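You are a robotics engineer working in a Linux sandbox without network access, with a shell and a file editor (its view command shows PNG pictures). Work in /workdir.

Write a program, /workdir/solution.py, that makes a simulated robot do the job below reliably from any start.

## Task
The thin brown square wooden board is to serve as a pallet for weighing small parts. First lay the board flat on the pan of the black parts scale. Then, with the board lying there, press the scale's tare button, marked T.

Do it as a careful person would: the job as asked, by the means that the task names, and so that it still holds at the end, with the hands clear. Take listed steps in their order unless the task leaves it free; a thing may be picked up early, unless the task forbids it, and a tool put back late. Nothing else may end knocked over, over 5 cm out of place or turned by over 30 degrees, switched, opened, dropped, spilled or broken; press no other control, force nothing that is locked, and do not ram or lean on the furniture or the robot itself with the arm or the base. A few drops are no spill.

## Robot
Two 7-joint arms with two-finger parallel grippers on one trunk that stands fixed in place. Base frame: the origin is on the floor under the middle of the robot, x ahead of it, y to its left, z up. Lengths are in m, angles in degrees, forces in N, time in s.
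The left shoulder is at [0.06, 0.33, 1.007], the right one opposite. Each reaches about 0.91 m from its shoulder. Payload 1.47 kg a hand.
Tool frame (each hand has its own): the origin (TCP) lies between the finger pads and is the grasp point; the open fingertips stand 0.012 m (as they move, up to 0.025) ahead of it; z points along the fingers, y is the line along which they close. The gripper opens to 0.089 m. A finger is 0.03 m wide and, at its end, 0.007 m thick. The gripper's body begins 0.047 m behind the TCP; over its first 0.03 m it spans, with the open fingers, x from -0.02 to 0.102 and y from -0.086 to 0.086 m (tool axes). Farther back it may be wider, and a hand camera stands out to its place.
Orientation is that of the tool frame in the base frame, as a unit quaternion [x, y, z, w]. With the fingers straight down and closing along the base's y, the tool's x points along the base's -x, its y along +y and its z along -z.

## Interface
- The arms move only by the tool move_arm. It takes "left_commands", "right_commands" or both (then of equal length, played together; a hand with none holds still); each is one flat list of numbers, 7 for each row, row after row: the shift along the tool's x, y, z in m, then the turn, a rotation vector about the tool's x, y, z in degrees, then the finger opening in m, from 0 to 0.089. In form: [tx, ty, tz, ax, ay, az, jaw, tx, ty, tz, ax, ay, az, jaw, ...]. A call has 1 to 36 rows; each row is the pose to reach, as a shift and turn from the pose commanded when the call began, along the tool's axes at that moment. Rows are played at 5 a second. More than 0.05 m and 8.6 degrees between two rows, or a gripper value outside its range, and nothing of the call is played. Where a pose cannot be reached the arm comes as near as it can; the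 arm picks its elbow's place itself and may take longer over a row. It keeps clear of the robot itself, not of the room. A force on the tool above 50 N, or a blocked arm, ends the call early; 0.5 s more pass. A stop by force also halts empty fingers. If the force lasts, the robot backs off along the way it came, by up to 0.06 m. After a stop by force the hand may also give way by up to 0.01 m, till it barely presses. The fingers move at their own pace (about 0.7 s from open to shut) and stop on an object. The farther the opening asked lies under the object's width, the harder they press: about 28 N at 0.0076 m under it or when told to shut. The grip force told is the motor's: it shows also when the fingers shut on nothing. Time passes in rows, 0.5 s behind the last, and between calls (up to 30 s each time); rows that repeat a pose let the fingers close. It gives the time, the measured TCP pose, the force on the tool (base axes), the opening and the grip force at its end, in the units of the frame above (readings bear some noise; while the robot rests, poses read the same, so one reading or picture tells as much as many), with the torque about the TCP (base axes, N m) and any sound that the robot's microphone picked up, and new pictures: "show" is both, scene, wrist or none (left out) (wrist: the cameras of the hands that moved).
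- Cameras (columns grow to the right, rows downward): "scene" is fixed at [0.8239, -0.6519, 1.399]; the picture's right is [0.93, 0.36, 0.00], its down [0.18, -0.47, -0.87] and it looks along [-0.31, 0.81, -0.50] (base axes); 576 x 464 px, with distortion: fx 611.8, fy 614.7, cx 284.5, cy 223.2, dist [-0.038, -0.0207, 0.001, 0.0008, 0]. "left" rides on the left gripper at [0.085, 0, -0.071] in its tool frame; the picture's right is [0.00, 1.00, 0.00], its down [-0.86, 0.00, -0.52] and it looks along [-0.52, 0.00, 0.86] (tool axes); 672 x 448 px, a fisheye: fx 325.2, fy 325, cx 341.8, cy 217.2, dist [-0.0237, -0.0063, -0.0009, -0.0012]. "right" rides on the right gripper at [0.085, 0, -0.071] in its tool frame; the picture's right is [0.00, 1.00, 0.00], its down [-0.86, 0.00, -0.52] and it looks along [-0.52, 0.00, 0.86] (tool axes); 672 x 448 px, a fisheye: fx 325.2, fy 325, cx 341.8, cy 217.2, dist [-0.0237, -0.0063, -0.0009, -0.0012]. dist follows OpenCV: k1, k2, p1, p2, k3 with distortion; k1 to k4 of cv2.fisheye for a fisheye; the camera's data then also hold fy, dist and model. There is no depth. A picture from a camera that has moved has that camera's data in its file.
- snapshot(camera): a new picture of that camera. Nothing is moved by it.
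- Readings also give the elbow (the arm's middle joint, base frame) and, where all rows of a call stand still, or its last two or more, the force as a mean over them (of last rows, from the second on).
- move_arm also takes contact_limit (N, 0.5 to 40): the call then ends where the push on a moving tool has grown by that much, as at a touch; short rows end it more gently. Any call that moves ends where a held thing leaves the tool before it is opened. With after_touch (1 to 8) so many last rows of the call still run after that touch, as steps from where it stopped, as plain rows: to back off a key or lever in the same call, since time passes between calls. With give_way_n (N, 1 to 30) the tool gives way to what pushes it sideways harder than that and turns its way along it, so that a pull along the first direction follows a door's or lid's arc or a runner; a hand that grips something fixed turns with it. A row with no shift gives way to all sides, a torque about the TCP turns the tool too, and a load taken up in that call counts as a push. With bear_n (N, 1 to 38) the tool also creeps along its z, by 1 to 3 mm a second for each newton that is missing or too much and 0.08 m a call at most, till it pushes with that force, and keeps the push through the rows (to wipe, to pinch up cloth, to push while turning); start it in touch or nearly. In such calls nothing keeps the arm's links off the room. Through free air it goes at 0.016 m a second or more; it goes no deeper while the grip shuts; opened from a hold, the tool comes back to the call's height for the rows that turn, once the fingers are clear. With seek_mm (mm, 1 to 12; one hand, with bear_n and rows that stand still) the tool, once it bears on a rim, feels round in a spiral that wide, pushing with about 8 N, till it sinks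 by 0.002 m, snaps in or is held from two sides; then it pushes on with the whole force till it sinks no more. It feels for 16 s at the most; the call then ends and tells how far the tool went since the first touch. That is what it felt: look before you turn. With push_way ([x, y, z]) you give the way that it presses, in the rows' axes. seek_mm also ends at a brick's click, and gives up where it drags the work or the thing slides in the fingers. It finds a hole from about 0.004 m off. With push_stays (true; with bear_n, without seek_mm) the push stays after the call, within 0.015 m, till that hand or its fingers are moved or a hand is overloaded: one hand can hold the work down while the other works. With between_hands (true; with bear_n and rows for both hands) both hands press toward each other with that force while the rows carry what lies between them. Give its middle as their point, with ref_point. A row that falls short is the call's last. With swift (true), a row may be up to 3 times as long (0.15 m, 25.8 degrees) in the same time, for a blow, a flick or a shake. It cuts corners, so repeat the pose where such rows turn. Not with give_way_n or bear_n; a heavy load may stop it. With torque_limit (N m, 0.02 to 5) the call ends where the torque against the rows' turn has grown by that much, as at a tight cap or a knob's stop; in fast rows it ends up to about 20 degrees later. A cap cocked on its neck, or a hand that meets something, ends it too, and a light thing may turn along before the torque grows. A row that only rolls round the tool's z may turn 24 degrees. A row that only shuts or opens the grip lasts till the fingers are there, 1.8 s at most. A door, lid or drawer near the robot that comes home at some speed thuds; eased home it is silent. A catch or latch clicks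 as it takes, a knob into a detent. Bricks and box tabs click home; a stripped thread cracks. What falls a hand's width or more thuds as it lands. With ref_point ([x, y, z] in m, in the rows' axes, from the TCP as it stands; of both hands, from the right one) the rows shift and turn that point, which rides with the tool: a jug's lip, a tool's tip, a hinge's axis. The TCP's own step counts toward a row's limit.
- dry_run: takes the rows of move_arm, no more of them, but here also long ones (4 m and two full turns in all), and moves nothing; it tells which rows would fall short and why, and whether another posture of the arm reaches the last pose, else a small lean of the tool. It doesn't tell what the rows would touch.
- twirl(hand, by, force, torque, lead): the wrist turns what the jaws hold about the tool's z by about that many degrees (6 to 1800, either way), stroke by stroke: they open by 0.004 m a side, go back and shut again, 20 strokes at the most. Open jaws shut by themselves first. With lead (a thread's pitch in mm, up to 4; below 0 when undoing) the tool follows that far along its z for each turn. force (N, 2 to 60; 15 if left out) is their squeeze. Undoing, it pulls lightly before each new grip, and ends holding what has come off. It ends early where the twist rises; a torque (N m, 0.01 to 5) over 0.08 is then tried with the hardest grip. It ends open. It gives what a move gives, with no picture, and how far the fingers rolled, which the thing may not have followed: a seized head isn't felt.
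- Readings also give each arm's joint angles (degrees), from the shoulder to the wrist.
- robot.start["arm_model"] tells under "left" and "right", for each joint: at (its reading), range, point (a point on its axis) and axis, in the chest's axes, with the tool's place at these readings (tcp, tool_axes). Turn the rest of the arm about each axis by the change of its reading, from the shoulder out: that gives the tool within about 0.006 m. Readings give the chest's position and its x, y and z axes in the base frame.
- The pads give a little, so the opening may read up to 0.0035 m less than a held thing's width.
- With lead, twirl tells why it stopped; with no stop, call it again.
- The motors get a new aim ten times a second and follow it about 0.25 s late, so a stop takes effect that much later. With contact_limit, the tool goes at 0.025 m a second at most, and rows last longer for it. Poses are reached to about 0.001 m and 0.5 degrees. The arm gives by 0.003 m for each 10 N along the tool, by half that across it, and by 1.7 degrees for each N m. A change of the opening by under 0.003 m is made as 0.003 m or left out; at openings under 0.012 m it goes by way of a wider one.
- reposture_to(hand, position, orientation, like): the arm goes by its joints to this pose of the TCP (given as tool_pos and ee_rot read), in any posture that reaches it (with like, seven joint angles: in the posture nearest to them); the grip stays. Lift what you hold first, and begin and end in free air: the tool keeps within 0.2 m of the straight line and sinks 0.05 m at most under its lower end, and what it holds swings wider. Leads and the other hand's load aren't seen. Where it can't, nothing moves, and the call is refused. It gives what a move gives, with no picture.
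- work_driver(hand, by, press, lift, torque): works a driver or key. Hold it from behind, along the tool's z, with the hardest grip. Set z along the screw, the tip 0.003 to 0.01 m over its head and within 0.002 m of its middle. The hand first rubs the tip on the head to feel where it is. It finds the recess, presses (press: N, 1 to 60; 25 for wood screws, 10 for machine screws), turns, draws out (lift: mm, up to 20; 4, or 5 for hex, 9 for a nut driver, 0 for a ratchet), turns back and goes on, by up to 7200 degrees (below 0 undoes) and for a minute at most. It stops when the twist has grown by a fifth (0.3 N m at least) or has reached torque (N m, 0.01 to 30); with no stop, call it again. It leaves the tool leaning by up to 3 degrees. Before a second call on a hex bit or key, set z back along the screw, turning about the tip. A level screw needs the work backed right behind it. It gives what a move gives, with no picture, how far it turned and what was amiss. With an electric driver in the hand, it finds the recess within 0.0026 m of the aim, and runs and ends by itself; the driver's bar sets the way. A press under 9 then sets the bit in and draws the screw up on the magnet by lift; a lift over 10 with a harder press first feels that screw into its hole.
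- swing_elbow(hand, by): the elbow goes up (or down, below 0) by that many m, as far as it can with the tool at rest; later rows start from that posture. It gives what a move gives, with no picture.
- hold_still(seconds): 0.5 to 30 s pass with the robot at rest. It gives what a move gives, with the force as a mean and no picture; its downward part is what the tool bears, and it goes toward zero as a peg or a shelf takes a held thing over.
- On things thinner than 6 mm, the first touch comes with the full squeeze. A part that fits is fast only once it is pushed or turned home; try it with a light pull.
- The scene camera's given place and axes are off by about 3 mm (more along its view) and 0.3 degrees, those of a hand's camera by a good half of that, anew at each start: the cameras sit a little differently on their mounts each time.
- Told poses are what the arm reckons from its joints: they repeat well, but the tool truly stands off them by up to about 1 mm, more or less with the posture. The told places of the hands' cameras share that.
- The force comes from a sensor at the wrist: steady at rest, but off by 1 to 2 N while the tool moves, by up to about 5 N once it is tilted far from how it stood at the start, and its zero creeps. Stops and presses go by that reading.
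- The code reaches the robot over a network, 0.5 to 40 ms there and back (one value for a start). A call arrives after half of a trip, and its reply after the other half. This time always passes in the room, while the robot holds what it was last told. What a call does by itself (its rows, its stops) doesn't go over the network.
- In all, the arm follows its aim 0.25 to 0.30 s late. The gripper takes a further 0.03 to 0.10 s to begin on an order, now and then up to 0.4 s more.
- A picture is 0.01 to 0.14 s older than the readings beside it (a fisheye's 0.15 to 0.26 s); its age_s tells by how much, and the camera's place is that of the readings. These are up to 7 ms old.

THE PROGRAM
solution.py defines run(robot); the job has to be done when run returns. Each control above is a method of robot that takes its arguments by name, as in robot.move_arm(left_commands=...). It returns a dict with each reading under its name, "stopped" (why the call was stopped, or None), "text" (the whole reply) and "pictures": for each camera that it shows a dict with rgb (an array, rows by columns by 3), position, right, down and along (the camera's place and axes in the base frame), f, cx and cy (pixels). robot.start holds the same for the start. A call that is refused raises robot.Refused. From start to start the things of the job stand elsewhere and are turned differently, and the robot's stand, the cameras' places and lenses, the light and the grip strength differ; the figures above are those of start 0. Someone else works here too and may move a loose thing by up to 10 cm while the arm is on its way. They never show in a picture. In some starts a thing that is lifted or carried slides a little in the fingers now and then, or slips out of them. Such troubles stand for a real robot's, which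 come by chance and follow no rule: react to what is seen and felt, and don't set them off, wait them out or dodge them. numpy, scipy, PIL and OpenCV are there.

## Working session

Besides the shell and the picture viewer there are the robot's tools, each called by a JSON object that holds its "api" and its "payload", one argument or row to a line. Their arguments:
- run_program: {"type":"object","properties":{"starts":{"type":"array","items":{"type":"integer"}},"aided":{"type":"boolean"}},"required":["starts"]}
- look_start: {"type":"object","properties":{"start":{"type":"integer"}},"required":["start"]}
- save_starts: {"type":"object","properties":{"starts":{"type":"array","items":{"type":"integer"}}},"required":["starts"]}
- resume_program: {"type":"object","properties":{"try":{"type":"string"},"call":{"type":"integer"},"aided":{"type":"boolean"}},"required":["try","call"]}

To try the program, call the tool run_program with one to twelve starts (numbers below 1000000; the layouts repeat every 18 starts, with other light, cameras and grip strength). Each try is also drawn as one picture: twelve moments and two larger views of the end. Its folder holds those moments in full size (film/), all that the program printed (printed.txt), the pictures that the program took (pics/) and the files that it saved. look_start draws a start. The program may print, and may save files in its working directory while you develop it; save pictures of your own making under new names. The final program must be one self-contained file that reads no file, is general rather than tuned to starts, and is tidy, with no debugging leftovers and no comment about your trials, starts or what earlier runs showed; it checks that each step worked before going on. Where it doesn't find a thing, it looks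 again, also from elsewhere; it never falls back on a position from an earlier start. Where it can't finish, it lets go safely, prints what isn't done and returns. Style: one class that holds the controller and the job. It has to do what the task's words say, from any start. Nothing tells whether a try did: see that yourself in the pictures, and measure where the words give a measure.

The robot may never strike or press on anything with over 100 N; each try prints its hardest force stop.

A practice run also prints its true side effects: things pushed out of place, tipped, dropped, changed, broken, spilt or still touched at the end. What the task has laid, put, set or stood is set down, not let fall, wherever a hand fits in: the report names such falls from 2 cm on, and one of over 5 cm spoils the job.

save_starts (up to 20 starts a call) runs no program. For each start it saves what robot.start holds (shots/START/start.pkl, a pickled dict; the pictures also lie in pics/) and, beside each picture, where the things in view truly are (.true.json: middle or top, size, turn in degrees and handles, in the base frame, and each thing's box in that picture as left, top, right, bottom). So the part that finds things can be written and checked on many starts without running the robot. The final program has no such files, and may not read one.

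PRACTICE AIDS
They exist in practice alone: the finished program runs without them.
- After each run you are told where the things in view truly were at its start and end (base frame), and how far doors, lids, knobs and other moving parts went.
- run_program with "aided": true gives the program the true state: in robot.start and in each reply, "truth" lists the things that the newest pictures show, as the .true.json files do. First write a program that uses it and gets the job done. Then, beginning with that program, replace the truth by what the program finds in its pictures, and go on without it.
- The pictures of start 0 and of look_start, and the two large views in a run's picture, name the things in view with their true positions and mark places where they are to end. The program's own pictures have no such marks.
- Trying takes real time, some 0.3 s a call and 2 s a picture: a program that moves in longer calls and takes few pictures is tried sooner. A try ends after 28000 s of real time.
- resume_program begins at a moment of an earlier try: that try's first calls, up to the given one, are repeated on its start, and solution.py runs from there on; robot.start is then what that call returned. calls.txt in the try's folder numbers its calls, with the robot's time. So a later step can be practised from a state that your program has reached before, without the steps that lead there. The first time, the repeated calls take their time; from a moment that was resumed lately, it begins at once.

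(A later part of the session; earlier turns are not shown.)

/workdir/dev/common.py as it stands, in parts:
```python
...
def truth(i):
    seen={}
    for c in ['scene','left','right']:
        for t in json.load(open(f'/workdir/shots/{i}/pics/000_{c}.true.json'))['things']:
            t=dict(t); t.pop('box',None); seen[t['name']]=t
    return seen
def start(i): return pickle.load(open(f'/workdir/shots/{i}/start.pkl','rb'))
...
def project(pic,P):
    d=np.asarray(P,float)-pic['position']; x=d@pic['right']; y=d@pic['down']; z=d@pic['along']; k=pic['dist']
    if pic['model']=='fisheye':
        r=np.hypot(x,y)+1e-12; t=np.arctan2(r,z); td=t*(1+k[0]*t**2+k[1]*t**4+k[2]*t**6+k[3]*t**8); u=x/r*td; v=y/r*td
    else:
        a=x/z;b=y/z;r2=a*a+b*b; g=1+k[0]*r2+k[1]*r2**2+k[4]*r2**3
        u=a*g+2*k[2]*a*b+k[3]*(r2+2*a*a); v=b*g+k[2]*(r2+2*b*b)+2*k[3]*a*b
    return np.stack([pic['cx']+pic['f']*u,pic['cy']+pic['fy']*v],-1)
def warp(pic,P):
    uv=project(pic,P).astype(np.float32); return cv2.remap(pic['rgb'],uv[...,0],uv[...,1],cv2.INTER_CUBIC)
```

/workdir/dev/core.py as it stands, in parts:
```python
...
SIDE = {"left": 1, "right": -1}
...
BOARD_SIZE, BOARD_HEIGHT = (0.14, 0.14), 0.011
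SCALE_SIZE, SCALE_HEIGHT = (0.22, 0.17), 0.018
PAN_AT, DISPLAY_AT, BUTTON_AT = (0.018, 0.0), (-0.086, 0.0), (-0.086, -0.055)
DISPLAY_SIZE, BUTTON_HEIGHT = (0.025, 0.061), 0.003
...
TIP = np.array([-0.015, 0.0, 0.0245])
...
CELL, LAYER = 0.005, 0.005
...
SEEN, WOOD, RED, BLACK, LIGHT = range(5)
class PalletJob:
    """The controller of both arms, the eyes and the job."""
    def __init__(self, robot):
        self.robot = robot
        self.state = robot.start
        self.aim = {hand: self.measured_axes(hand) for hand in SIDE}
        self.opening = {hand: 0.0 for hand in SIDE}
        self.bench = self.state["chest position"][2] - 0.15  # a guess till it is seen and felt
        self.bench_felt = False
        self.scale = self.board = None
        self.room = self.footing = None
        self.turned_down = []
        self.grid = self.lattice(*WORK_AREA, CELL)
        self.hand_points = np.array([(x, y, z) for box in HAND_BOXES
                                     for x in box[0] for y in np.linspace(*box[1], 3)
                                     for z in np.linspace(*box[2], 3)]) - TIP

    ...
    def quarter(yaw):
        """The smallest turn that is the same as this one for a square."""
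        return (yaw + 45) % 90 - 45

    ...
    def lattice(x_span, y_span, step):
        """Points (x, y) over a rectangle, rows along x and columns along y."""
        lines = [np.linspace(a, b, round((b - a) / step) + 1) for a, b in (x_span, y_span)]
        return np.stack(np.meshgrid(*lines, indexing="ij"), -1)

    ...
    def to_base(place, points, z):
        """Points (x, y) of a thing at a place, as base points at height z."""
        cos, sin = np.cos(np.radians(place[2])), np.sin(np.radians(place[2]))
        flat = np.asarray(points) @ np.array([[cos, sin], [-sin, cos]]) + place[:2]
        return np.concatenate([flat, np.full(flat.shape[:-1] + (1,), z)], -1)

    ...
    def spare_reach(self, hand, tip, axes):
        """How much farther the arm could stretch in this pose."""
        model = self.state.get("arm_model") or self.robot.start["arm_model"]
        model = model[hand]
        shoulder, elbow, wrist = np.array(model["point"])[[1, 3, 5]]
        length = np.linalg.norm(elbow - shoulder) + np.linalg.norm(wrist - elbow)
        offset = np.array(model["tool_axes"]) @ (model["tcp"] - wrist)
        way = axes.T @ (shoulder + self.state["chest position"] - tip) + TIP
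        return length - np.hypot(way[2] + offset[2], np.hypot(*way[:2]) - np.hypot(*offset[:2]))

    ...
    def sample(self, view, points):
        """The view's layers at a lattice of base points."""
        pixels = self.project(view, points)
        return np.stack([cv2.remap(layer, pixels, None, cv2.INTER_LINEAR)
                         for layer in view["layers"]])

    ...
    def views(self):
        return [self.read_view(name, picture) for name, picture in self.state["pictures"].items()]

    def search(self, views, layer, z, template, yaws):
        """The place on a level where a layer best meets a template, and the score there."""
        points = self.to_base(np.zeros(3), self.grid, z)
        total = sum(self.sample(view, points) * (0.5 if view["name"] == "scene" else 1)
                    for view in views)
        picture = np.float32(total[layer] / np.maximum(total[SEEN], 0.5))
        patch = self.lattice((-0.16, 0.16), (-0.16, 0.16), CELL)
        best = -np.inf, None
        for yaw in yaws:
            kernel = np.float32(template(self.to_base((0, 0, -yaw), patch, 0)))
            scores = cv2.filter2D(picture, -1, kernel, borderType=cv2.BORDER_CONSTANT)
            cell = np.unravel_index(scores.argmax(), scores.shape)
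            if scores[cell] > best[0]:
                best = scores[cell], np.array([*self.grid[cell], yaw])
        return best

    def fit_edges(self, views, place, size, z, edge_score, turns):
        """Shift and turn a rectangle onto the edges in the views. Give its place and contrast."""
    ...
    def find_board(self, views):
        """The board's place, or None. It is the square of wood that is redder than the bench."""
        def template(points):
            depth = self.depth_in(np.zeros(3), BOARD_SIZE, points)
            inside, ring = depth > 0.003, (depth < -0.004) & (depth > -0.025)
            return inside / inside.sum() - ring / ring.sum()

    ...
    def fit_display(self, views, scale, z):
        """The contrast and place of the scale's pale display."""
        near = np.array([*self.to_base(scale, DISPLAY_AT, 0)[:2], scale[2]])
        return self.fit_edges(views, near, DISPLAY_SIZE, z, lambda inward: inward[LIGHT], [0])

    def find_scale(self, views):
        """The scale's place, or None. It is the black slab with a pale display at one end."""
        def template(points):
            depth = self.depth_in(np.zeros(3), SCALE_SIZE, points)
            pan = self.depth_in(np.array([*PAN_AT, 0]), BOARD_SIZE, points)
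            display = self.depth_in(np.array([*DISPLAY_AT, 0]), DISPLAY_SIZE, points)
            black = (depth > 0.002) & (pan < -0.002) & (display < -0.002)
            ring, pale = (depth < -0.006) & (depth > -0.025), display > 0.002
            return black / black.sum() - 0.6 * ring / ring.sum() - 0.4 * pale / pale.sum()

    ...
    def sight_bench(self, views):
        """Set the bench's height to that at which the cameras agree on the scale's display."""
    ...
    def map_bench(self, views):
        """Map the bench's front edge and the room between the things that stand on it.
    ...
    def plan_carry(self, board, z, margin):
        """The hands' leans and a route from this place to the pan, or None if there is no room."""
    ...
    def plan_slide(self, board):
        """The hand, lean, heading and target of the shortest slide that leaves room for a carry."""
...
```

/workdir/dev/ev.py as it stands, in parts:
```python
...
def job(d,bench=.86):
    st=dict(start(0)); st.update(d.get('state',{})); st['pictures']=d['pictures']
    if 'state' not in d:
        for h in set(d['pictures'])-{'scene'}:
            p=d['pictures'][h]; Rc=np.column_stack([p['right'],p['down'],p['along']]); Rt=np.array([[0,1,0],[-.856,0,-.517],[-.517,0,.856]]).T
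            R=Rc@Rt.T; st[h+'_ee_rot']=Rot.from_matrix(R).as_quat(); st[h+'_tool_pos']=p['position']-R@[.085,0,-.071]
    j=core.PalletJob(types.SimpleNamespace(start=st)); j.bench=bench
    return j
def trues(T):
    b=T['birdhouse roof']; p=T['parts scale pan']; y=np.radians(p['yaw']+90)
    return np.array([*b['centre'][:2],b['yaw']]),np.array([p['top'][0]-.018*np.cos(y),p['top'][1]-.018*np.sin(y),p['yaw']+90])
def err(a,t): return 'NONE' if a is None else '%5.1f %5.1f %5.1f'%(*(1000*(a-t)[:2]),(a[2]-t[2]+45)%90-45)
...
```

```bash
cd /workdir/dev; cat ev.py; cat vis.py; cat common.py; ls ../runs
```

```text
import sys,glob,time,types
from common import *
import core
def job(d,bench=.86):
    st=dict(start(0)); st.update(d.get('state',{})); st['pictures']=d['pictures']
    if 'state' not in d:
        for h in set(d['pictures'])-{'scene'}:
            p=d['pictures'][h]; Rc=np.column_stack([p['right'],p['down'],p['along']]); Rt=np.array([[0,1,0],[-.856,0,-.517],[-.517,0,.856]]).T
            R=Rc@Rt.T; st[h+'_ee_rot']=Rot.from_matrix(R).as_quat(); st[h+'_tool_pos']=p['position']-R@[.085,0,-.071]
    j=core.PalletJob(types.SimpleNamespace(start=st)); j.bench=bench
    return j
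def trues(T):
    b=T['birdhouse roof']; p=T['parts scale pan']; y=np.radians(p['yaw']+90)
    return np.array([*b['centre'][:2],b['yaw']]),np.array([p['top'][0]-.018*np.cos(y),p['top'][1]-.018*np.sin(y),p['yaw']+90])
def err(a,t): return 'NONE' if a is None else '%5.1f %5.1f %5.1f'%(*(1000*(a-t)[:2]),(a[2]-t[2]+45)%90-45)
def spy(j):
    log=[]
    for n in('search','fit_edges'):
        def w(f):
            def g(*a,**k): r=f(*a,**k); log.append(round(float(r[0]),2)); return r
            return g
        setattr(j,n,w(getattr(j,n)))
    return log
if __name__=='__main__':
    for i in range(18):
        st=start(i); j=job(dict(pictures={'scene':st['pictures']['scene']},state=st)); b,s=trues(truth(i)); log=spy(j)
        t=time.time(); v=j.views(); sc=j.find_scale(v); j.scale=s; bo=j.find_board(v)
        print(i,'scale',err(sc,s),'board',err(bo,b),log,round(time.time()-t,1))
    for f in sorted(glob.glob('../runs/007*/v*.pkl')):
        d=pickle.load(open(f,'rb'))
        if d['tag'] in('start','lifted','above'): continue
        j=job(d); b,s=trues(d['truth']); log=spy(j); v=j.views(); sc=j.find_scale(v); j.scale=s; bo=j.find_board(v)
        print(f[8:],'scale',err(sc,s),'board',err(bo,b),log)
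from ev import *
def vis(f,out='t.png',what='board'):
    d=pickle.load(open(f,'rb')); j=job(d); b,s=trues(d['truth']); j.scale=s; rows=[]
    z=(j.support(b) or .87)+.011
    P=j.to_base(b if what=='board' else s,j.lattice((.13,-.13),(.13,-.13),-.001),z if what=='board' else .878)
    for v in j.views():
        L=j.sample(v,P); im=warp(v,P)
        g=lambda x:np.repeat(np.clip(x*255,0,255).astype(np.uint8)[...,None],3,2)
        rows.append(np.hstack([im,g((L[2]+.5)/1.8*L[0]),g(L[1]),g(L[3])]))
    cv2.imwrite(out,np.vstack(rows)[...,::-1])
if __name__=='__main__': vis(sys.argv[1],what=(sys.argv+['board'])[2])
import json, pickle, numpy as np, cv2
def truth(i):
    seen={}
    for c in ['scene','left','right']:
        for t in json.load(open(f'/workdir/shots/{i}/pics/000_{c}.true.json'))['things']:
            t=dict(t); t.pop('box',None); seen[t['name']]=t
    return seen
def start(i): return pickle.load(open(f'/workdir/shots/{i}/start.pkl','rb'))
from scipy.spatial.transform import Rotation as Rot
def project(pic,P):
    d=np.asarray(P,float)-pic['position']; x=d@pic['right']; y=d@pic['down']; z=d@pic['along']; k=pic['dist']
    if pic['model']=='fisheye':
        r=np.hypot(x,y)+1e-12; t=np.arctan2(r,z); td=t*(1+k[0]*t**2+k[1]*t**4+k[2]*t**6+k[3]*t**8); u=x/r*td; v=y/r*td
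    else:
        a=x/z;b=y/z;r2=a*a+b*b; g=1+k[0]*r2+k[1]*r2**2+k[4]*r2**3
        u=a*g+2*k[2]*a*b+k[3]*(r2+2*a*a); v=b*g+k[2]*(r2+2*b*b)+2*k[3]*a*b
    return np.stack([pic['cx']+pic['f']*u,pic['cy']+pic['fy']*v],-1)
def warp(pic,P):
    uv=project(pic,P).astype(np.float32); return cv2.remap(pic['rgb'],uv[...,0],uv[...,1],cv2.INTER_CUBIC)
002_start7
003_start7
004_start4
005_start4
006_start6
007_start15
007_start5
008_start5
```

```bash
cd /workdir/dev; sed -n 286,446p core.py
```

```text
    def fit_edges(self, views, place, size, z, edge_score, turns):
        """Shift and turn a rectangle onto the edges in the views. Give its place and contrast."""
        slack, step = 14, 0.001
        spans = [(-side / 2 - (slack + 2) * step, side / 2 + (slack + 2) * step) for side in size]
        patch = self.lattice(*spans, step)
        best = -np.inf, place
        for yaw in place[2] + np.asarray(turns):
            tried = np.array([*place[:2], yaw])
            scores, weight = np.zeros((2, 2 * slack + 1)), 1e-6
            for view in views:
                layers = self.sample(view, self.to_base(tried, patch, z))
                share = 0.3 if view["name"] == "scene" else 1
                weight += share * layers[SEEN].mean()
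                for axis, turned in enumerate((layers, layers.transpose(0, 2, 1))):
                    band = turned[:, :, slack + 6:-slack - 6]
                    for rim in (band[:, :2 * slack + 5], band[:, :-2 * slack - 6:-1]):
                        seen = (rim[SEEN, 4:] * rim[SEEN, :-4]) > 0.98
                        score = edge_score(((rim[:, 4:] - rim[:, :-4]) * seen).mean(2))
                        scores[axis] += share * (score if rim.strides[1] > 0 else score[::-1])
            scores = ndimage.gaussian_filter1d(scores, 1.2, axis=1)
            contrast = scores.max(1).sum() / (4 * weight)
            if contrast > best[0]:
                shift = (scores.argmax(1) - slack) * step
                best = contrast, np.array([*self.to_base(tried, shift, 0)[:2], yaw])
        return best

    def find_board(self, views):
        """The board's place, or None. It is the square of wood that is redder than the bench."""
        def template(points):
            depth = self.depth_in(np.zeros(3), BOARD_SIZE, points)
            inside, ring = depth > 0.003, (depth < -0.004) & (depth > -0.025)
            return inside / inside.sum() - ring / ring.sum()

        def edge_score(inward):
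            return inward[RED] + 3 * np.clip(np.abs(inward[LIGHT]), 0, 0.25)

        score, board = self.search(views, RED, self.bench + BOARD_HEIGHT + SCALE_HEIGHT / 3,
                                   template, range(-45, 45, 5))
        if score < 0.35:
            return None
        for turns in (np.arange(-6, 7, 1.5), np.arange(-1, 1.5, 0.5)):
            z = (self.support(board) or self.bench + SCALE_HEIGHT * 2 / 3) + BOARD_HEIGHT
            contrast, board = self.fit_edges(views, board, BOARD_SIZE, z, edge_score, turns)
        return np.array([*board[:2], self.quarter(board[2])]) if contrast > 0.3 else None

    def fit_display(self, views, scale, z):
        """The contrast and place of the scale's pale display."""
        near = np.array([*self.to_base(scale, DISPLAY_AT, 0)[:2], scale[2]])
        return self.fit_edges(views, near, DISPLAY_SIZE, z, lambda inward: inward[LIGHT], [0])

    def find_scale(self, views):
        """The scale's place, or None. It is the black slab with a pale display at one end."""
        def template(points):
            depth = self.depth_in(np.zeros(3), SCALE_SIZE, points)
            pan = self.depth_in(np.array([*PAN_AT, 0]), BOARD_SIZE, points)
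            display = self.depth_in(np.array([*DISPLAY_AT, 0]), DISPLAY_SIZE, points)
            black = (depth > 0.002) & (pan < -0.002) & (display < -0.002)
            ring, pale = (depth < -0.006) & (depth > -0.025), display > 0.002
            return black / black.sum() - 0.6 * ring / ring.sum() - 0.4 * pale / pale.sum()

        z = self.bench + SCALE_HEIGHT
        score, scale = self.search(views, BLACK, z, template, range(-180, 180, 5))
        if score < 0.4:
            return None
        _, scale = self.fit_edges(views, scale, SCALE_SIZE, z, lambda inward: inward[BLACK],
                                  np.arange(-4, 4.5, 0.5))
        contrast, display = self.fit_display(views, scale, z)
        if contrast < 0.15:
            return None
        return np.array([*self.to_base(display, np.negative(DISPLAY_AT), 0)[:2], scale[2]])

    def sight_bench(self, views):
        """Set the bench's height to that at which the cameras agree on the scale's display."""
        matrix, vector, count = np.zeros((3, 3)), np.zeros(3), 0
        for view in views:
            scale = self.find_scale([view])
            if scale is not None:
                way = self.to_base(scale, DISPLAY_AT, self.bench + SCALE_HEIGHT) - view["position"]
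                across = (np.eye(3) - np.outer(way, way) / (way @ way)) / (way @ way)
                matrix, vector, count = matrix + across, vector + across @ view["position"], count + 1
        if count > 1:
            self.bench += np.clip(np.linalg.solve(matrix, vector)[2] - SCALE_HEIGHT - self.bench,
                                  -0.05, 0.05)

    def map_bench(self, views):
        """Map the bench's front edge and the room between the things that stand on it.

        A point is free if some camera sees bare wood, or the scale, right through it. That
        overrates tall things, so their heights are capped.
        """
        def wood_at(height):
            points = self.to_base(np.zeros(3), self.grid, self.bench + height)
            found = []
            for view in views:
                layers = self.sample(view, points)
                eye = view["position"]
                behind = eye + (points - eye) * (eye[2] - top) / (eye[2] - self.bench - height)
                on_scale = self.depth_in(self.scale, SCALE_SIZE, behind) > -0.012
                found.append((layers[WOOD] > 0.9) | (on_scale & (layers[SEEN] > 0.9)))
            return ndimage.binary_opening(np.any(found, 0), iterations=1, border_value=1)

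        top = self.bench + SCALE_HEIGHT
        bare = wood_at(0)
        deep = ndimage.binary_opening(bare, np.ones((8, 1)))
        columns = np.flatnonzero(deep.any(0))
        xs, ys = self.grid[deep.argmax(0)[columns], columns].T
        line = np.array([0, np.median(xs)])
        for band in (0.06, 0.03, 0.015):
            near = np.abs(xs - np.polyval(line, ys)) < band
            line = np.polyfit(ys[near], xs[near], 1) if near.sum() > 20 else line
        self.footing = self.grid[..., 0] - np.polyval(line, self.grid[..., 1])

        heights = np.where(bare, 0, 0.01)
        standing = np.ones_like(bare)
        for height in np.arange(0.02, TALLEST, 0.01):
            standing &= ~wood_at(height)
            heights[standing] = height + 0.01
        things = ndimage.binary_opening((heights > 0) & (self.footing > 0.025), iterations=1)
        heights *= things
        heights[(self.depth_in(self.scale, SCALE_SIZE, self.grid) > 0)] = SCALE_HEIGHT
        self.heights = heights
        self.room = np.stack([
            CELL * (ndimage.distance_transform_edt(~taken) - ndimage.distance_transform_edt(taken))
            if taken.any() else np.ones(taken.shape)
            for taken in (heights > level + 1e-6 for level in np.arange(0, TALLEST + LAYER, LAYER))])

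    def survey(self):
        """Find the scale and the board, from one lookout after another, and map the bench."""
        self.withdraw()
        missing = "scale"
        for x, y in LOOKOUTS:
            self.move(self.lookout(x, y), show="both")
            views = self.views()
            if not self.bench_felt:
                self.sight_bench(views)
            scale = self.find_scale(views)
            if scale is None:
                continue
            self.scale, missing = scale, "board"
            self.board = self.find_board(views)
            if self.board is not None:
                self.map_bench(views)
                return
        raise RuntimeError(f"the {missing} was not found")

    def board_has_moved(self, board):
        """Check the board against the newest pictures; small differences go into self.board."""
        seen = self.find_board(self.views())
        if seen is None:
            return True
        turn = self.quarter(seen[2] - board[2])
        self.board = np.array([*seen[:2], board[2] + turn])
        return np.linalg.norm(seen[:2] - board[:2]) > 0.008 or abs(turn) > 5

    # ------------------------------------------------------------------ planning

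    def cells(self, points):
        """Map indices of base points."""
        index = np.round((points[..., :2] - self.grid[0, 0]) / CELL).astype(int)
        return tuple(np.moveaxis(np.clip(index, 0, np.array(self.grid.shape[:2]) - 1), -1, 0))
```

```bash
cd /workdir/dev; python3 ev.py 2>&1 | tail -40; python3 vis.py ../runs/007_start5/v07_button.pkl scale
```

```text
0 scale  -6.1   6.0   0.5 board  -6.6   1.9   0.5 [0.79, 0.38, 0.59, 0.61, 0.85, 0.85] 1.1
1 scale   2.0  -7.0   0.0 board   0.9  -8.0   0.5 [0.85, 0.41, 0.9, 0.71, 0.99, 0.99] 1.1
2 scale  -7.0  -1.0   0.0 board  -8.9  -4.9   1.5 [0.9, 0.62, 0.79, 0.81, 0.83, 0.84] 1.1
3 scale  -1.0  -0.0   0.0 board  -2.1   1.1   0.0 [0.95, 0.5, 0.77, 0.77, 0.76, 0.8] 0.9
4 scale  -1.9  -5.0   1.0 board  -2.9  -7.0   0.0 [0.71, 0.3, 0.63, 0.83, 1.23, 1.23] 0.5
5 scale  -5.0  -6.0   0.5 board  -4.5  -5.9   0.0 [0.93, 0.48, 0.58, 0.83, 0.82, 0.83] 0.5
6 scale   0.1  -4.0  -0.5 board  -0.3  -4.0   0.0 [0.94, 0.5, 0.68, 0.85, 0.81, 0.83] 0.5
7 scale  -3.0   4.0   0.0 board  -3.3   2.0  -0.5 [0.94, 0.54, 0.71, 0.89, 0.87, 0.87] 0.5
8 scale   6.0  -1.0   0.5 board   5.5  -3.6   0.5 [0.7, 0.29, 0.74, 0.81, 0.97, 1.01] 0.6
9 scale   0.0   3.0   0.0 board   1.1   2.3  -0.5 [0.83, 0.39, 0.66, 0.79, 0.93, 0.93] 0.5
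10 scale  -2.0  -1.0   0.0 board  -4.1  -1.0   0.0 [0.9, 0.55, 0.92, 0.89, 1.04, 1.03] 0.5
11 scale  -8.0   3.0   0.0 board  -9.6   0.3   0.0 [0.94, 0.44, 0.75, 0.82, 0.84, 0.85] 0.7
12 scale   1.0   4.0   0.5 board   0.5  -1.1   1.0 [0.82, 0.55, 0.78, 0.88, 0.91, 0.95] 1.0
13 scale   6.0  -4.0   0.0 board   5.3  -5.3  -1.0 [0.81, 0.44, 0.76, 0.9, 0.82, 0.81] 1.0
14 scale   5.0   2.0   0.5 board   5.3   1.4   0.0 [0.91, 0.52, 0.91, 0.7, 0.76, 0.79] 0.7
15 scale  -1.0   4.0  -0.5 board  -3.6   2.2  -0.5 [0.93, 0.62, 0.79, 0.86, 0.86, 0.86] 0.6
16 scale -10.0  -4.0   0.0 board  -9.0  -5.5   0.0 [0.8, 0.39, 0.56, 0.73, 0.78, 0.8] 0.5
17 scale  -2.0   3.0   0.0 board  -0.8   1.2  -0.5 [0.76, 0.33, 0.75, 0.76, 0.83, 0.84] 1.1
007_start15/v01_survey.pkl scale  -1.0   0.0  -0.5 board  -1.2  -2.2   0.5 [0.87, 0.37, 0.66, 0.93, 0.67, 0.67]
007_start15/v02_hover.pkl scale  -1.0  -2.0  -0.5 board  -0.4  -1.9   0.0 [0.88, 0.64, 0.63, 0.73, 0.74, 0.75]
007_start15/v03_low.pkl scale  -1.0   5.0   0.0 board  -5.1   2.7  -2.0 [0.87, 0.63, 0.6, 0.69, 0.58, 0.71]
007_start15/v06_placed.pkl scale  -1.0   1.0   0.0 board  -2.0   1.0   0.0 [0.75, 0.37, 0.68, 0.47, 0.95, 0.95]
007_start15/v07_button.pkl scale  -1.0  -2.0   0.0 board  -3.2  -3.9   0.0 [0.6, 0.44, 0.83, 0.55, 1.15, 1.16]
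007_start15/v08_tared.pkl scale  -1.0  -1.0   0.0 board  -2.2  -3.9  -0.5 [0.65, 0.47, 0.83, 0.56, 1.12, 1.12]
007_start5/v01_survey.pkl scale  -0.0  -0.0   0.5 board  -4.1  -1.9   0.5 [0.85, 0.33, 0.53, 0.82, 0.74, 0.74]
007_start5/v02_hover.pkl scale  -1.0   1.0   0.0 board   0.1  -1.9   1.0 [0.74, 0.37, 0.6, 0.93, 0.84, 0.85]
007_start5/v03_low.pkl scale  -5.3   5.0   1.0 board   1.0  -5.0   3.0 [0.8, 0.44, 0.36, 0.79, 0.69, 0.72]
007_start5/v06_placed.pkl scale   0.0   0.0   0.5 board  -6.0  -0.7   0.0 [0.69, 0.33, 0.58, 0.49, 0.77, 0.77]
007_start5/v07_button.pkl scale NONE board  -4.4  -2.8   0.5 [0.59, 0.21, 0.07, 0.55, 1.07, 1.08]
007_start5/v08_tared.pkl scale  -2.0  -1.0   0.0 board  -4.5  -3.8   0.0 [0.65, 0.36, 0.78, 0.57, 1.19, 1.2]
```

View /workdir/dev/t.png

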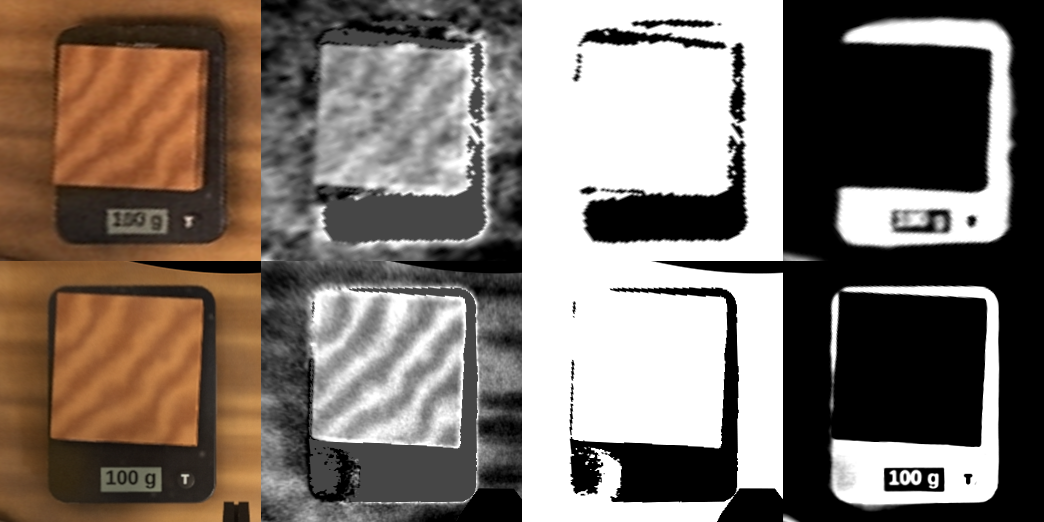

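```bash
cd /workdir/dev; python3 - <<'E'
s=open('core.py').read()
s=s.replace('''    def fit_edges(self, views, place, size, z, edge_score, turns):
        """Shift and turn a rectangle onto the edges in the views. Give its place and contrast."""
        slack, step = 14, 0.001
''','''    def fit_edges(self, views, place, size, z, edge_score, turns, slack=14):
        """Turn a rectangle, and shift it by up to slack mm, onto the edges in the views.

        Give its contrast and place.
        """
        step = 0.001
''')
s=s.replace('''        """The contrast and place of the scale's pale display."""
        near = np.array([*self.to_base(scale, DISPLAY_AT, 0)[:2], scale[2]])
        return self.fit_edges(views, near, DISPLAY_SIZE, z, lambda inward: inward[LIGHT], [0])
''','''        """Shift the scale's place onto its pale display. Give the contrast and that place."""
        near = np.array([*self.to_base(scale, DISPLAY_AT, 0)[:2], scale[2]])
        contrast, display = self.fit_edges(views, near, DISPLAY_SIZE, z,
                                           lambda inward: inward[LIGHT], [0])
        return contrast, scale + display - near
''')
s=s.replace('''        _, scale = self.fit_edges(views, scale, SCALE_SIZE, z, lambda inward: inward[BLACK],
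                                  np.arange(-4, 4.5, 0.5))
        contrast, display = self.fit_display(views, scale, z)
        if contrast < 0.15:
            return None
        return np.array([*self.to_base(display, np.negative(DISPLAY_AT), 0)[:2], scale[2]])
''','''        _, scale = self.fit_display(views, scale, z)
        _, scale = self.fit_edges(views, scale, SCALE_SIZE, z, lambda inward: inward[BLACK],
                                  np.arange(-5, 5.5, 0.5), slack=7)
        contrast, scale = self.fit_display(views, scale, z)
        return scale if contrast > 0.15 else None
''')
s=s.replace('''        model = self.state.get("arm_model") or self.robot.start["arm_model"]
        model = model[hand]
''','''        model = self.robot.start["arm_model"][hand]
''')
s=s.replace("        self.turned_down = []\n","")
s=s.replace("        self.heights = heights\n","")
open('core.py','w').write(s)
E
python3 ev.py 2>&1 | cut -c1-100 | tail -30
```

```text
0 scale  -6.0   7.0   1.0 board  -6.6   1.9   0.5 [0.79, 0.66, 0.31, 0.63, 0.61, 0.85, 0.85] 0.8
1 scale   2.0  -7.0   0.0 board   0.9  -8.0   0.5 [0.85, 0.9, 0.4, 0.9, 0.71, 0.99, 0.99] 0.7
2 scale  -7.0  -1.0   0.0 board  -8.9  -4.9   1.5 [0.9, 0.79, 0.62, 0.79, 0.81, 0.83, 0.84] 0.7
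3 scale  -1.0  -0.0   0.0 board  -2.1   1.1   0.0 [0.95, 0.76, 0.49, 0.77, 0.77, 0.76, 0.8] 0.6
4 scale  -1.0  -5.0   1.0 board  -2.9  -7.0   0.0 [0.71, 0.65, 0.3, 0.63, 0.83, 1.23, 1.23] 0.6
5 scale  -5.0  -6.0   0.5 board  -4.5  -5.9   0.0 [0.93, 0.61, 0.49, 0.58, 0.83, 0.82, 0.83] 0.6
6 scale   0.0  -4.0  -0.5 board  -0.3  -4.0   0.0 [0.94, 0.67, 0.5, 0.68, 0.85, 0.81, 0.83] 0.9
7 scale  -3.0   4.0   0.0 board  -3.3   2.0  -0.5 [0.94, 0.72, 0.54, 0.71, 0.89, 0.87, 0.87] 1.2
8 scale   6.0  -1.0   0.5 board   5.5  -3.6   0.5 [0.7, 0.74, 0.29, 0.74, 0.81, 0.97, 1.01] 1.3
9 scale   0.0   3.0   0.0 board   1.1   2.3  -0.5 [0.83, 0.64, 0.38, 0.66, 0.79, 0.93, 0.93] 1.3
10 scale  -2.0  -1.0   0.0 board  -4.1  -1.0   0.0 [0.9, 0.9, 0.55, 0.92, 0.89, 1.04, 1.03] 0.7
11 scale  -8.0   3.0   0.0 board  -9.6   0.3   0.0 [0.94, 0.77, 0.44, 0.75, 0.82, 0.84, 0.85] 0.6
12 scale   1.0   4.0   0.5 board   0.5  -1.1   1.0 [0.82, 0.78, 0.55, 0.77, 0.88, 0.91, 0.95] 0.7
13 scale   6.0  -4.0   0.0 board   5.3  -5.3  -1.0 [0.81, 0.79, 0.42, 0.76, 0.9, 0.82, 0.81] 0.6
14 scale   5.0   2.0   0.5 board   5.3   1.4   0.0 [0.91, 0.91, 0.52, 0.91, 0.7, 0.76, 0.79] 0.7
15 scale  -1.0   4.0  -0.5 board  -3.6   2.2  -0.5 [0.93, 0.79, 0.63, 0.79, 0.86, 0.86, 0.86] 0.6
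16 scale -10.0  -4.0   0.0 board  -9.0  -5.5   0.0 [0.8, 0.56, 0.38, 0.56, 0.73, 0.78, 0.8] 0.6
17 scale  -2.0   3.0   0.0 board  -0.8   1.2  -0.5 [0.76, 0.76, 0.33, 0.75, 0.76, 0.83, 0.84] 0.7
007_start15/v01_survey.pkl scale  -1.0   0.0  -0.5 board  -1.2  -2.2   0.5 [0.87, 0.67, 0.37, 0.66, 
007_start15/v02_hover.pkl scale  -1.0  -2.0  -0.5 board  -0.4  -1.9   0.0 [0.88, 0.64, 0.65, 0.63, 0
007_start15/v03_low.pkl scale  -1.0   5.0   0.0 board  -5.1   2.7  -2.0 [0.87, 0.65, 0.69, 0.6, 0.69
007_start15/v06_placed.pkl scale  -1.0   1.0   0.0 board  -2.0   1.0   0.0 [0.75, 0.67, 0.37, 0.68, 
007_start15/v07_button.pkl scale  -1.0  -2.0   0.0 board  -3.2  -3.9   0.0 [0.6, 0.83, 0.44, 0.83, 0
007_start15/v08_tared.pkl scale  -1.0  -1.0   0.0 board  -2.2  -3.9  -0.5 [0.65, 0.82, 0.46, 0.83, 0
007_start5/v01_survey.pkl scale  -0.0  -0.0   0.5 board  -4.1  -1.9   0.5 [0.85, 0.53, 0.33, 0.53, 0
007_start5/v02_hover.pkl scale  -1.0   1.0   0.0 board   0.1  -1.9   1.0 [0.74, 0.59, 0.37, 0.6, 0.9
007_start5/v03_low.pkl scale  -5.0   5.0   1.0 board   1.0  -5.0   3.0 [0.8, 0.32, 0.24, 0.38, 0.79,
007_start5/v06_placed.pkl scale  -0.0  -0.0   0.5 board  -6.0  -0.7   0.0 [0.69, 0.58, 0.33, 0.58, 0
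007_start5/v07_button.pkl scale NONE board  -4.4  -2.8   0.5 [0.59, 0.07, 0.19, 0.04, 0.55, 1.07, 1.
007_start5/v08_tared.pkl scale  -2.0  -1.0   0.0 board  -4.5  -3.8   0.0 [0.65, 0.79, 0.35, 0.78, 0.
```

```bash
cd /workdir/dev; python3 - <<'E'
from ev import *
d=pickle.load(open('../runs/007_start5/v07_button.pkl','rb')); j=job(d); b,s=trues(d['truth']); print(b,s)
o=j.search
def f(*a):
    r=o(*a); print(r)
    for y in (-90,0,90,180): print(y,o(*a[:-1],range(y-45,y+45,5)))
    return r
j.search=f
j.find_scale(j.views())
E
```

```text
[ 0.8   0.13 -3.  ] [0.78 0.13 0.  ]
(np.float32(0.5876388), array([ 0.36 , -0.395, 90.   ]))
-90 (np.float32(0.5449989), array([  0.36,  -0.3 , -90.  ]))
0 (np.float32(0.57492536), array([0.775, 0.125, 0.   ]))
90 (np.float32(0.5876388), array([ 0.36 , -0.395, 90.   ]))
180 (np.float32(0.40920243), array([7.75e-01, 1.25e-01, 1.80e+02]))
```

```bash
cd /workdir/dev; python3 - <<'E'
s=open('core.py').read()
a=s.index('    def search('); b=s.index('    def fit_edges(')
s=s[:a]+'''    def search(self, views, z, template, yaws):
        """The best few (score, place) at which the layers, seen on a level, meet a template."""
        points = self.to_base(np.zeros(3), self.grid, z)
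        total = sum(self.sample(view, points) * (0.5 if view["name"] == "scene" else 1)
                    for view in views)
        layers = np.float32(total / np.maximum(total[SEEN], 0.5))
        patch = self.lattice((-0.16, 0.16), (-0.16, 0.16), CELL)
        scores = np.stack([
            sum(cv2.filter2D(layers[layer], -1, np.float32(kernel), borderType=cv2.BORDER_CONSTANT)
                for layer, kernel in template(self.to_base((0, 0, -yaw), patch, 0)).items())
            for yaw in yaws])
        peaks = np.argwhere(scores == ndimage.maximum_filter(scores, (19, 15, 15), mode="wrap"))
        peaks = peaks[np.argsort(-scores[tuple(peaks.T)])[:3]]
        return [(scores[turn, row, column], np.array([*self.grid[row, column], yaws[turn]]))
                for turn, row, column in peaks]

'''+s[b:]
s=s.replace("return inside / inside.sum() - ring / ring.sum()","return {RED: inside / inside.sum() - ring / ring.sum()}")
s=s.replace('''        score, board = self.search(views, RED, self.bench + BOARD_HEIGHT + SCALE_HEIGHT / 3,
                                   template, range(-45, 45, 5))
''','''        score, board = self.search(views, self.bench + BOARD_HEIGHT + SCALE_HEIGHT / 3,
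                                   template, range(-45, 45, 5))[0]
''')
a=s.index('            return black / black.sum()'); b=s.index('    def sight_bench(')
s=s[:a]+'''            return {BLACK: black / black.sum() - 0.3 * ring / ring.sum() - 0.4 * pale / pale.sum(),
                    WOOD: 0.3 * ring / ring.sum()}

        z = self.bench + SCALE_HEIGHT
        for score, scale in self.search(views, z, template, range(-180, 180, 5)):
            if score > 0.55:
                _, scale = self.fit_display(views, scale, z)
                rim, scale = self.fit_edges(views, scale, SCALE_SIZE, z, lambda inward: inward[BLACK],
                                            np.arange(-5, 5.5, 0.5), slack=7)
                contrast, scale = self.fit_display(views, scale, z)
                if contrast > 0.25 and rim > 0.12:
                    return scale
        return None

'''+s[b:]
open('core.py','w').write(s)
s=open('ev.py').read()
s=s.replace("log.append(round(float(r[0]),2))","log.append('/'.join('%.2f'%x[0] for x in r[:2]) if isinstance(r,list) else '%.2f'%r[0])").replace(",log,round",",*log,round").replace("err(bo,b),log)","err(bo,b),*log)")
open('ev.py','w').write(s)
E
python3 ev.py 2>&1 | cut -c1-130 | tail -30
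```

```text
0 scale  -6.0   7.0   1.0 board  -6.6   1.9   0.5 1.09/0.81 0.66 0.31 0.63 0.61/0.32 0.85 0.85 1.6
1 scale   2.0  -7.0   0.0 board   0.9  -8.0   0.5 1.09/0.79 0.90 0.40 0.90 0.71/0.32 0.99 0.99 1.6
2 scale  -7.0  -1.0   0.0 board  -8.9  -4.9   1.5 1.20/0.91 0.79 0.62 0.79 0.81/0.25 0.83 0.84 1.0
3 scale  -1.0  -0.0   0.0 board  -2.1   1.1   0.0 1.24/0.95 0.76 0.49 0.77 0.77/0.27 0.76 0.80 1.0
4 scale  -1.0  -5.0   1.0 board  -2.9  -7.0   0.0 0.98/0.79 0.65 0.30 0.63 0.83/0.29 1.23 1.23 1.0
5 scale  -5.0  -6.0   0.5 board  -4.5  -5.9   0.0 1.23/0.95 0.61 0.49 0.58 0.83/0.45 0.82 0.83 1.1
6 scale   0.0  -4.0  -0.5 board  -0.3  -4.0   0.0 1.24/0.95 0.67 0.50 0.68 0.85/0.36 0.81 0.83 1.0
7 scale  -3.0   4.0   0.0 board  -3.3   2.0  -0.5 1.24/0.98 0.72 0.54 0.71 0.89/0.28 0.87 0.87 1.4
8 scale   6.0  -1.0   0.5 board   5.5  -3.6   0.5 0.94/0.67 0.74 0.29 0.74 0.81/0.34 0.97 1.01 1.9
9 scale   0.0   3.0   0.0 board   1.1   2.3  -0.5 1.11/0.86 0.64 0.38 0.66 0.79/0.40 0.93 0.93 1.0
10 scale  -2.0  -1.0   0.0 board  -4.1  -1.0   0.0 1.18/0.91 0.90 0.55 0.92 0.89/0.35 1.04 1.03 1.1
11 scale  -8.0   3.0   0.0 board  -9.6   0.3   0.0 1.24/0.92 0.77 0.44 0.75 0.82/0.28 0.84 0.85 1.0
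12 scale   1.0   4.0   0.5 board   0.5  -1.1   1.0 1.12/0.93 0.78 0.55 0.77 0.88/0.28 0.91 0.95 1.2
13 scale   6.0  -4.0   0.0 board   5.3  -5.3  -1.0 1.11/0.89 0.79 0.42 0.76 0.90/0.25 0.82 0.81 1.0
14 scale   5.0   2.0   0.5 board   5.3   1.4   0.0 1.21/0.94 0.91 0.52 0.91 0.70/0.31 0.76 0.79 1.0
15 scale  -1.0   4.0  -0.5 board  -3.6   2.2  -0.5 1.23/0.93 0.79 0.63 0.79 0.86/0.26 0.86 0.86 1.0
16 scale -10.0  -4.0   0.0 board  -9.0  -5.5   0.0 1.03/0.76 0.58 0.38 0.56 0.73/0.20 0.78 0.80 0.9
17 scale  -2.0   3.0   0.0 board  -0.8   1.2  -0.5 1.06/0.83 0.76 0.33 0.75 0.76/0.29 0.83 0.84 1.0
007_start15/v01_survey.pkl scale  -1.0   0.0  -0.5 board  -1.2  -2.2   0.5 1.17/0.94 0.67 0.37 0.66 0.93/0.25 0.67 0.67
007_start15/v02_hover.pkl scale  -1.0  -2.0  -0.5 board  -0.4  -1.9   0.0 1.18/0.93 0.64 0.65 0.63 0.73/0.25 0.74 0.75
007_start15/v03_low.pkl scale  -1.0   5.0   0.0 board  -5.1   2.7  -2.0 1.17/0.91 0.65 0.69 0.60 0.69/0.24 0.58 0.71
007_start15/v06_placed.pkl scale  -1.0   1.0   0.0 board  -2.0   1.0   0.0 1.05/0.78 0.67 0.37 0.68 0.47/0.30 0.95 0.95
007_start15/v07_button.pkl scale  -1.0  -2.0   0.0 board  -3.2  -3.9   0.0 0.89/0.78 0.83 0.44 0.83 0.55/0.29 1.15 1.16
007_start15/v08_tared.pkl scale  -1.0  -1.0   0.0 board  -2.2  -3.9  -0.5 0.94/0.79 0.82 0.46 0.83 0.56/0.27 1.12 1.12
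007_start5/v01_survey.pkl scale  -0.0  -0.0   0.5 board  -4.1  -1.9   0.5 1.15/0.90 0.53 0.33 0.53 0.82/0.38 0.74 0.74
007_start5/v02_hover.pkl scale  -1.0   1.0   0.0 board   0.1  -1.9   1.0 1.04/0.78 0.59 0.37 0.60 0.93/0.30 0.84 0.85
007_start5/v03_low.pkl scale  -5.0   5.0   1.0 board   1.0  -5.0   3.0 1.06/0.87 0.32 0.24 0.38 0.79/0.26 0.69 0.72
007_start5/v06_placed.pkl scale  -0.0  -0.0   0.5 board  -6.0  -0.7   0.0 0.99/0.70 0.58 0.33 0.58 0.49/0.35 0.77 0.77
007_start5/v07_button.pkl scale  -2.0  -1.0   0.0 board  -4.4  -2.8   0.5 0.88/0.72 0.78 0.45 0.78 0.55/0.24 1.07 1.08
007_start5/v08_tared.pkl scale  -2.0  -1.0   0.0 board  -4.5  -3.8   0.0 0.95/0.72 0.79 0.35 0.78 0.57/0.25 1.19 1.20
```

```bash
cd /workdir/dev; python3 - <<'E'
s=open('core.py').read()
s=s.replace("return {RED: inside / inside.sum() - ring / ring.sum()}","""kernel = inside / inside.sum() - ring / ring.sum()
            return {RED: kernel, BLACK: -0.4 * kernel}""")
open('core.py','w').write(s)
E
cat > logtail.py <<'E'


# ---- development only
import pickle as _pk, time as _tm, traceback as _tb
class _Robot:
    def __init__(s, r):
        s.r = r; s.start = r.start; s.Refused = r.Refused; s.n = 0; s.k = 0; s.job = None; s.truth = {}
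        s.f = open('log.txt', 'w'); s.note(r.start)
    def log(s, *a):
        print(*a, file=s.f, flush=True)
    def note(s, st):
        for t in st.get('truth') or []:
            old = s.truth.get(t['name']); s.truth[t['name']] = t
            key = 'centre' if 'centre' in t else 'top'
            if old and key in t and np.linalg.norm(np.subtract(old[key], t[key])) > 0.003:
                s.log('   TRUTH', t['name'], np.round(old[key], 3), '->', np.round(t[key], 3), old.get('yaw'), t.get('yaw'))
    def __getattr__(s, name):
        def f(**k):
            import sys
            st = getattr(s.r, name)(**k); s.n += 1
            fr = sys._getframe(1); who = []
            while fr and len(who) < 3:
                if fr.f_code.co_name not in ('g', 'f', 'move', '<dictcomp>'): who.append('%s:%d' % (fr.f_code.co_name, fr.f_lineno))
                fr = fr.f_back
            if name == 'dry_run':
                s.log(s.n, 'dry', st['text'][:300].replace('\n', ' ')); return st
            tips = ' '.join('%s%s' % (h[0], np.round(1000 * (np.array(st[h + '_tool_pos']) + Rotation.from_quat(st[h + '_ee_rot']).as_matrix() @ TIP)).astype(int)) for h in SIDE if h + '_commands' in k or name != 'move_arm')
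            F = ' '.join('F%s' % np.round(st[h + '_contact_force']).astype(int) for h in SIDE if h + '_commands' in k)
            extra = [l for l in st['text'].split('\n') if any(w in l for w in ('heard', 'reach', 'short', 'left the', 'slip'))]
            s.log(s.n, '<'.join(who[:2]), 't%.0f' % st['clock'], tips, F, st['stopped'] or '', *[e[:160] for e in extra])
            s.note(st)
            if st.get('pictures'):
                s.k += 1
                _pk.dump(dict(pictures=st['pictures'], truth=dict(s.truth), tag=who[0], bench=s.job.bench, state={k: v for k, v in st.items() if k not in ('pictures', 'truth')}), open('v%02d.pkl' % s.n, 'wb'))
            return st
        return f
def run(robot):
    r = _Robot(robot); j = PalletJob(r); r.job = j
    def wrap(n):
        f = getattr(j, n)
        def g(*a, **k):
            t0 = _tm.process_time(); v = f(*a, **k); e = ''
            T = r.truth
            if v is not None and n == 'find_board' and 'birdhouse roof' in T:
                b = T['birdhouse roof']; e = 'err %s %.1f' % (np.round(1000 * (v[:2] - b['centre'][:2]), 1), j.quarter(v[2] - b['yaw']))
            if v is not None and n == 'find_scale' and 'parts scale pan' in T:
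                p = T['parts scale pan']; e = 'err %s %.1f' % (np.round(1000 * (j.to_base(v, PAN_AT, 0)[:2] - p['top'][:2]), 1), v[2] - p['yaw'] - 90)
            if n == 'sight_bench': e = '%.4f' % j.bench
            if not (n == 'find_scale' and len(a[0]) == 1 and not j.bench_felt):
                r.log('   ', n, str(np.round(v, 3) if isinstance(v, np.ndarray) else v).replace('\n', ' ').replace('array', '')[:250], e, '(%.1fs)' % (_tm.process_time() - t0))
            return v
        setattr(j, n, g)
    np.set_printoptions(precision=3, suppress=True)
    for n in ('find_board', 'find_scale', 'sight_bench', 'plan_slide', 'display_shows_zero', 'board_has_moved', 'tare'): wrap(n)
    for n in globals().get('EXTRA_WRAP', ()): wrap(n)
    try:
        globals().get('MAIN', lambda j: j.run())(j)
    except Exception:
        r.log(_tb.format_exc()); raise
E
cat > mk.sh <<'E'
#!/bin/bash
cat /workdir/dev/core.py /workdir/dev/logtail.py $1 > /workdir/solution.py
E
chmod +x mk.sh; ./mk.sh
python3 ev.py 2>&1 | cut -c1-130 | tail -12
python3 - <<'E'
from ev import *
import time
for f in ['007_start15/v01_survey.pkl','007_start5/v01_survey.pkl']:
    d=pickle.load(open('../runs/'+f,'rb')); j=job(d,.857); v=j.views(); j.sight_bench(v); print(j.bench)
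    j.scale=j.find_scale(v); j.board=j.find_board(v); t=time.time(); j.map_bench(v); print(time.time()-t)
    t=time.time(); print(j.plan_carry(j.board,j.bench,.012),time.time()-t)
    t=time.time(); print(j.plan_slide(j.board),time.time()-t)
    H=(j.room<0).sum(0)*5; im=cv2.applyColorMap(np.uint8(np.clip(H*1.7,0,255)),cv2.COLORMAP_JET); im[j.footing<0]=0
    top=[warp(p,j.to_base(np.zeros(3),j.grid,.86))[...,::-1] for p in d['pictures'].values()]
    cv2.imwrite('m%s.png'%f[9:11].strip('/'),np.hstack([x[::-1,::-1] for x in [im]+top]))
cv2.imwrite('t.png',cv2.resize(np.vstack([cv2.imread('m15.png'),cv2.imread('m5.png')]),None,fx=1.4,fy=1.4))
E
```

```text
007_start15/v01_survey.pkl scale  -1.0   0.0  -0.5 board  -1.2  -2.2   0.5 1.17/0.94 0.67 0.37 0.66 0.95/0.29 0.67 0.67
007_start15/v02_hover.pkl scale  -1.0  -2.0  -0.5 board  -0.4  -1.9   0.0 1.18/0.93 0.64 0.65 0.63 0.73/0.33 0.74 0.75
007_start15/v03_low.pkl scale  -1.0   5.0   0.0 board  -5.1   2.7  -2.0 1.17/0.91 0.65 0.69 0.60 0.74/0.30 0.58 0.71
007_start15/v06_placed.pkl scale  -1.0   1.0   0.0 board  -2.0   1.0   0.0 1.05/0.78 0.67 0.37 0.68 0.66/0.31 0.95 0.95
007_start15/v07_button.pkl scale  -1.0  -2.0   0.0 board  -3.2  -3.9   0.0 0.89/0.78 0.83 0.44 0.83 0.78/0.29 1.15 1.16
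007_start15/v08_tared.pkl scale  -1.0  -1.0   0.0 board  -2.2  -3.9  -0.5 0.94/0.79 0.82 0.46 0.83 0.79/0.27 1.12 1.12
007_start5/v01_survey.pkl scale  -0.0  -0.0   0.5 board  -4.1  -1.9   0.5 1.15/0.90 0.53 0.33 0.53 0.83/0.41 0.74 0.74
007_start5/v02_hover.pkl scale  -1.0   1.0   0.0 board   0.1  -1.9   1.0 1.04/0.78 0.59 0.37 0.60 0.96/0.31 0.84 0.85
007_start5/v03_low.pkl scale  -5.0   5.0   1.0 board   1.0  -5.0   3.0 1.06/0.87 0.32 0.24 0.38 0.82/0.35 0.69 0.72
007_start5/v06_placed.pkl scale  -0.0  -0.0   0.5 board  -3.9  -3.1   4.5 0.99/0.70 0.58 0.33 0.58 0.68/0.38 0.77 0.76
007_start5/v07_button.pkl scale  -2.0  -1.0   0.0 board  -4.3  -2.9   0.5 0.88/0.72 0.78 0.45 0.78 0.75/0.28 1.07 1.08
007_start5/v08_tared.pkl scale  -2.0  -1.0   0.0 board  -4.3  -3.9   0.0 0.95/0.72 0.79 0.35 0.78 0.77/0.29 1.19 1.20
0.8587486613236883
0.5089800357818604
({'left': 25, 'right': 40}, [array([ 0.52217488,  0.05051953, 40.        ]), array([ 0.74203443,  0.05051953, -0.5       ]), array([ 0.79699931,  0.12984292, -0.5       ])]) 0.10863018035888672
('left', 25, np.float64(0.5), array([ 0.52,  0.05, -0.5 ])) 0.11542487144470215
0.859467951015267
0.5361588001251221
({'left': 30, 'right': 40}, [array([ 0.7238967 , -0.15694492, -2.5       ]), array([ 0.76094364, -0.01339394,  0.5       ]), array([0.79799059, 0.13015704, 0.5       ])]) 0.11091995239257812
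('right', 25, np.float64(-0.5), array([ 0.72, -0.13,  0.5 ])) 0.11724305152893066
```

View /workdir/dev/t.png

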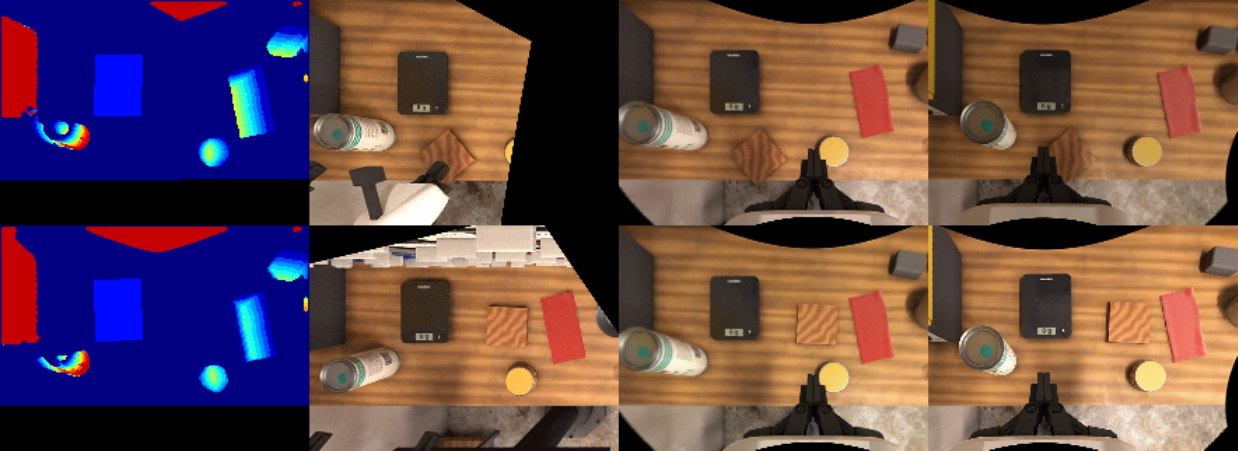

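```bash
cd /workdir/dev; cat > cans.py <<'E'
from ev import *
def crop(j,v,c,layer):
    uv=j.project(v,np.array(c)[None])[0]
    if uv[0]<0 or uv[0]>v['rgb'].shape[1] or uv[1]<0 or uv[1]>v['rgb'].shape[0]: return None
    M=np.float32([[.8,0,48-.8*uv[0]],[0,.8,48-.8*uv[1]]])
    a=cv2.warpAffine(v['rgb'],M,(96,96)); b=cv2.warpAffine(np.uint8(255*v['layers'][layer]),M,(96,96))
    return np.vstack([a,np.dstack([b]*3)])
out=[]
fs=sys.argv[1:] or ['../runs/007_start15/v01_survey.pkl','../runs/007_start5/v01_survey.pkl']
for f in fs:
    d=pickle.load(open(f,'rb')); j=job(d); can=[t for n,t in d['truth'].items() if 'can' in n][0]
    out+=[crop(j,v,can['centre'],1) for v in j.views()]
if len(sys.argv)<2:
  for i in range(18):
    st=start(i); j=job(dict(pictures={'scene':st['pictures']['scene']},state=st)); can=[t for n,t in truth(i).items() if 'can' in n][0]
    out+=[crop(j,v,can['centre'],1) for v in j.views()]
out=[o for o in out if o is not None]
while len(out)%12: out.append(out[0]*0)
cv2.imwrite('t.png',np.vstack([np.hstack(out[k:k+12]) for k in range(0,len(out),12)])[...,::-1])
E
python3 cans.py; python3 -c "
from common import *
for n,t in truth(0).items(): print(n,t)" | cut -c1-200
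```

```text
birdhouse roof {'name': 'birdhouse roof', 'centre': [0.51, -0.088, 0.865], 'size': [0.14, 0.14, 0.011], 'yaw': -149.0, 'tilt': 0, 'foot_top_z': [0.86, 0.871]}
parts scale pan {'name': 'parts scale pan', 'top': [0.798, 0.08, 0.878], 'size': [0.146, 0.14], 'yaw': -90.0}
parts scale tare button {'name': 'parts scale tare button', 'centre': [0.694, 0.025, 0.879], 'handles': [[0.694, 0.025, 0.881]], 'moves': 'slides', 'axis': [0.0, 0.0, -1.0], 'now': -0.0, 'shut_open': 
enamel can {'name': 'enamel can', 'centre': [0.6, 0.24, 0.921], 'size': [0.108, 0.108, 0.122], 'yaw': -90.0, 'tilt': 0, 'foot_top_z': [0.86, 0.982]}
wax tin {'name': 'wax tin', 'centre': [0.54, -0.26, 0.873], 'size': [0.104, 0.104, 0.026], 'yaw': -90.0, 'tilt': 0, 'foot_top_z': [0.86, 0.886]}
```

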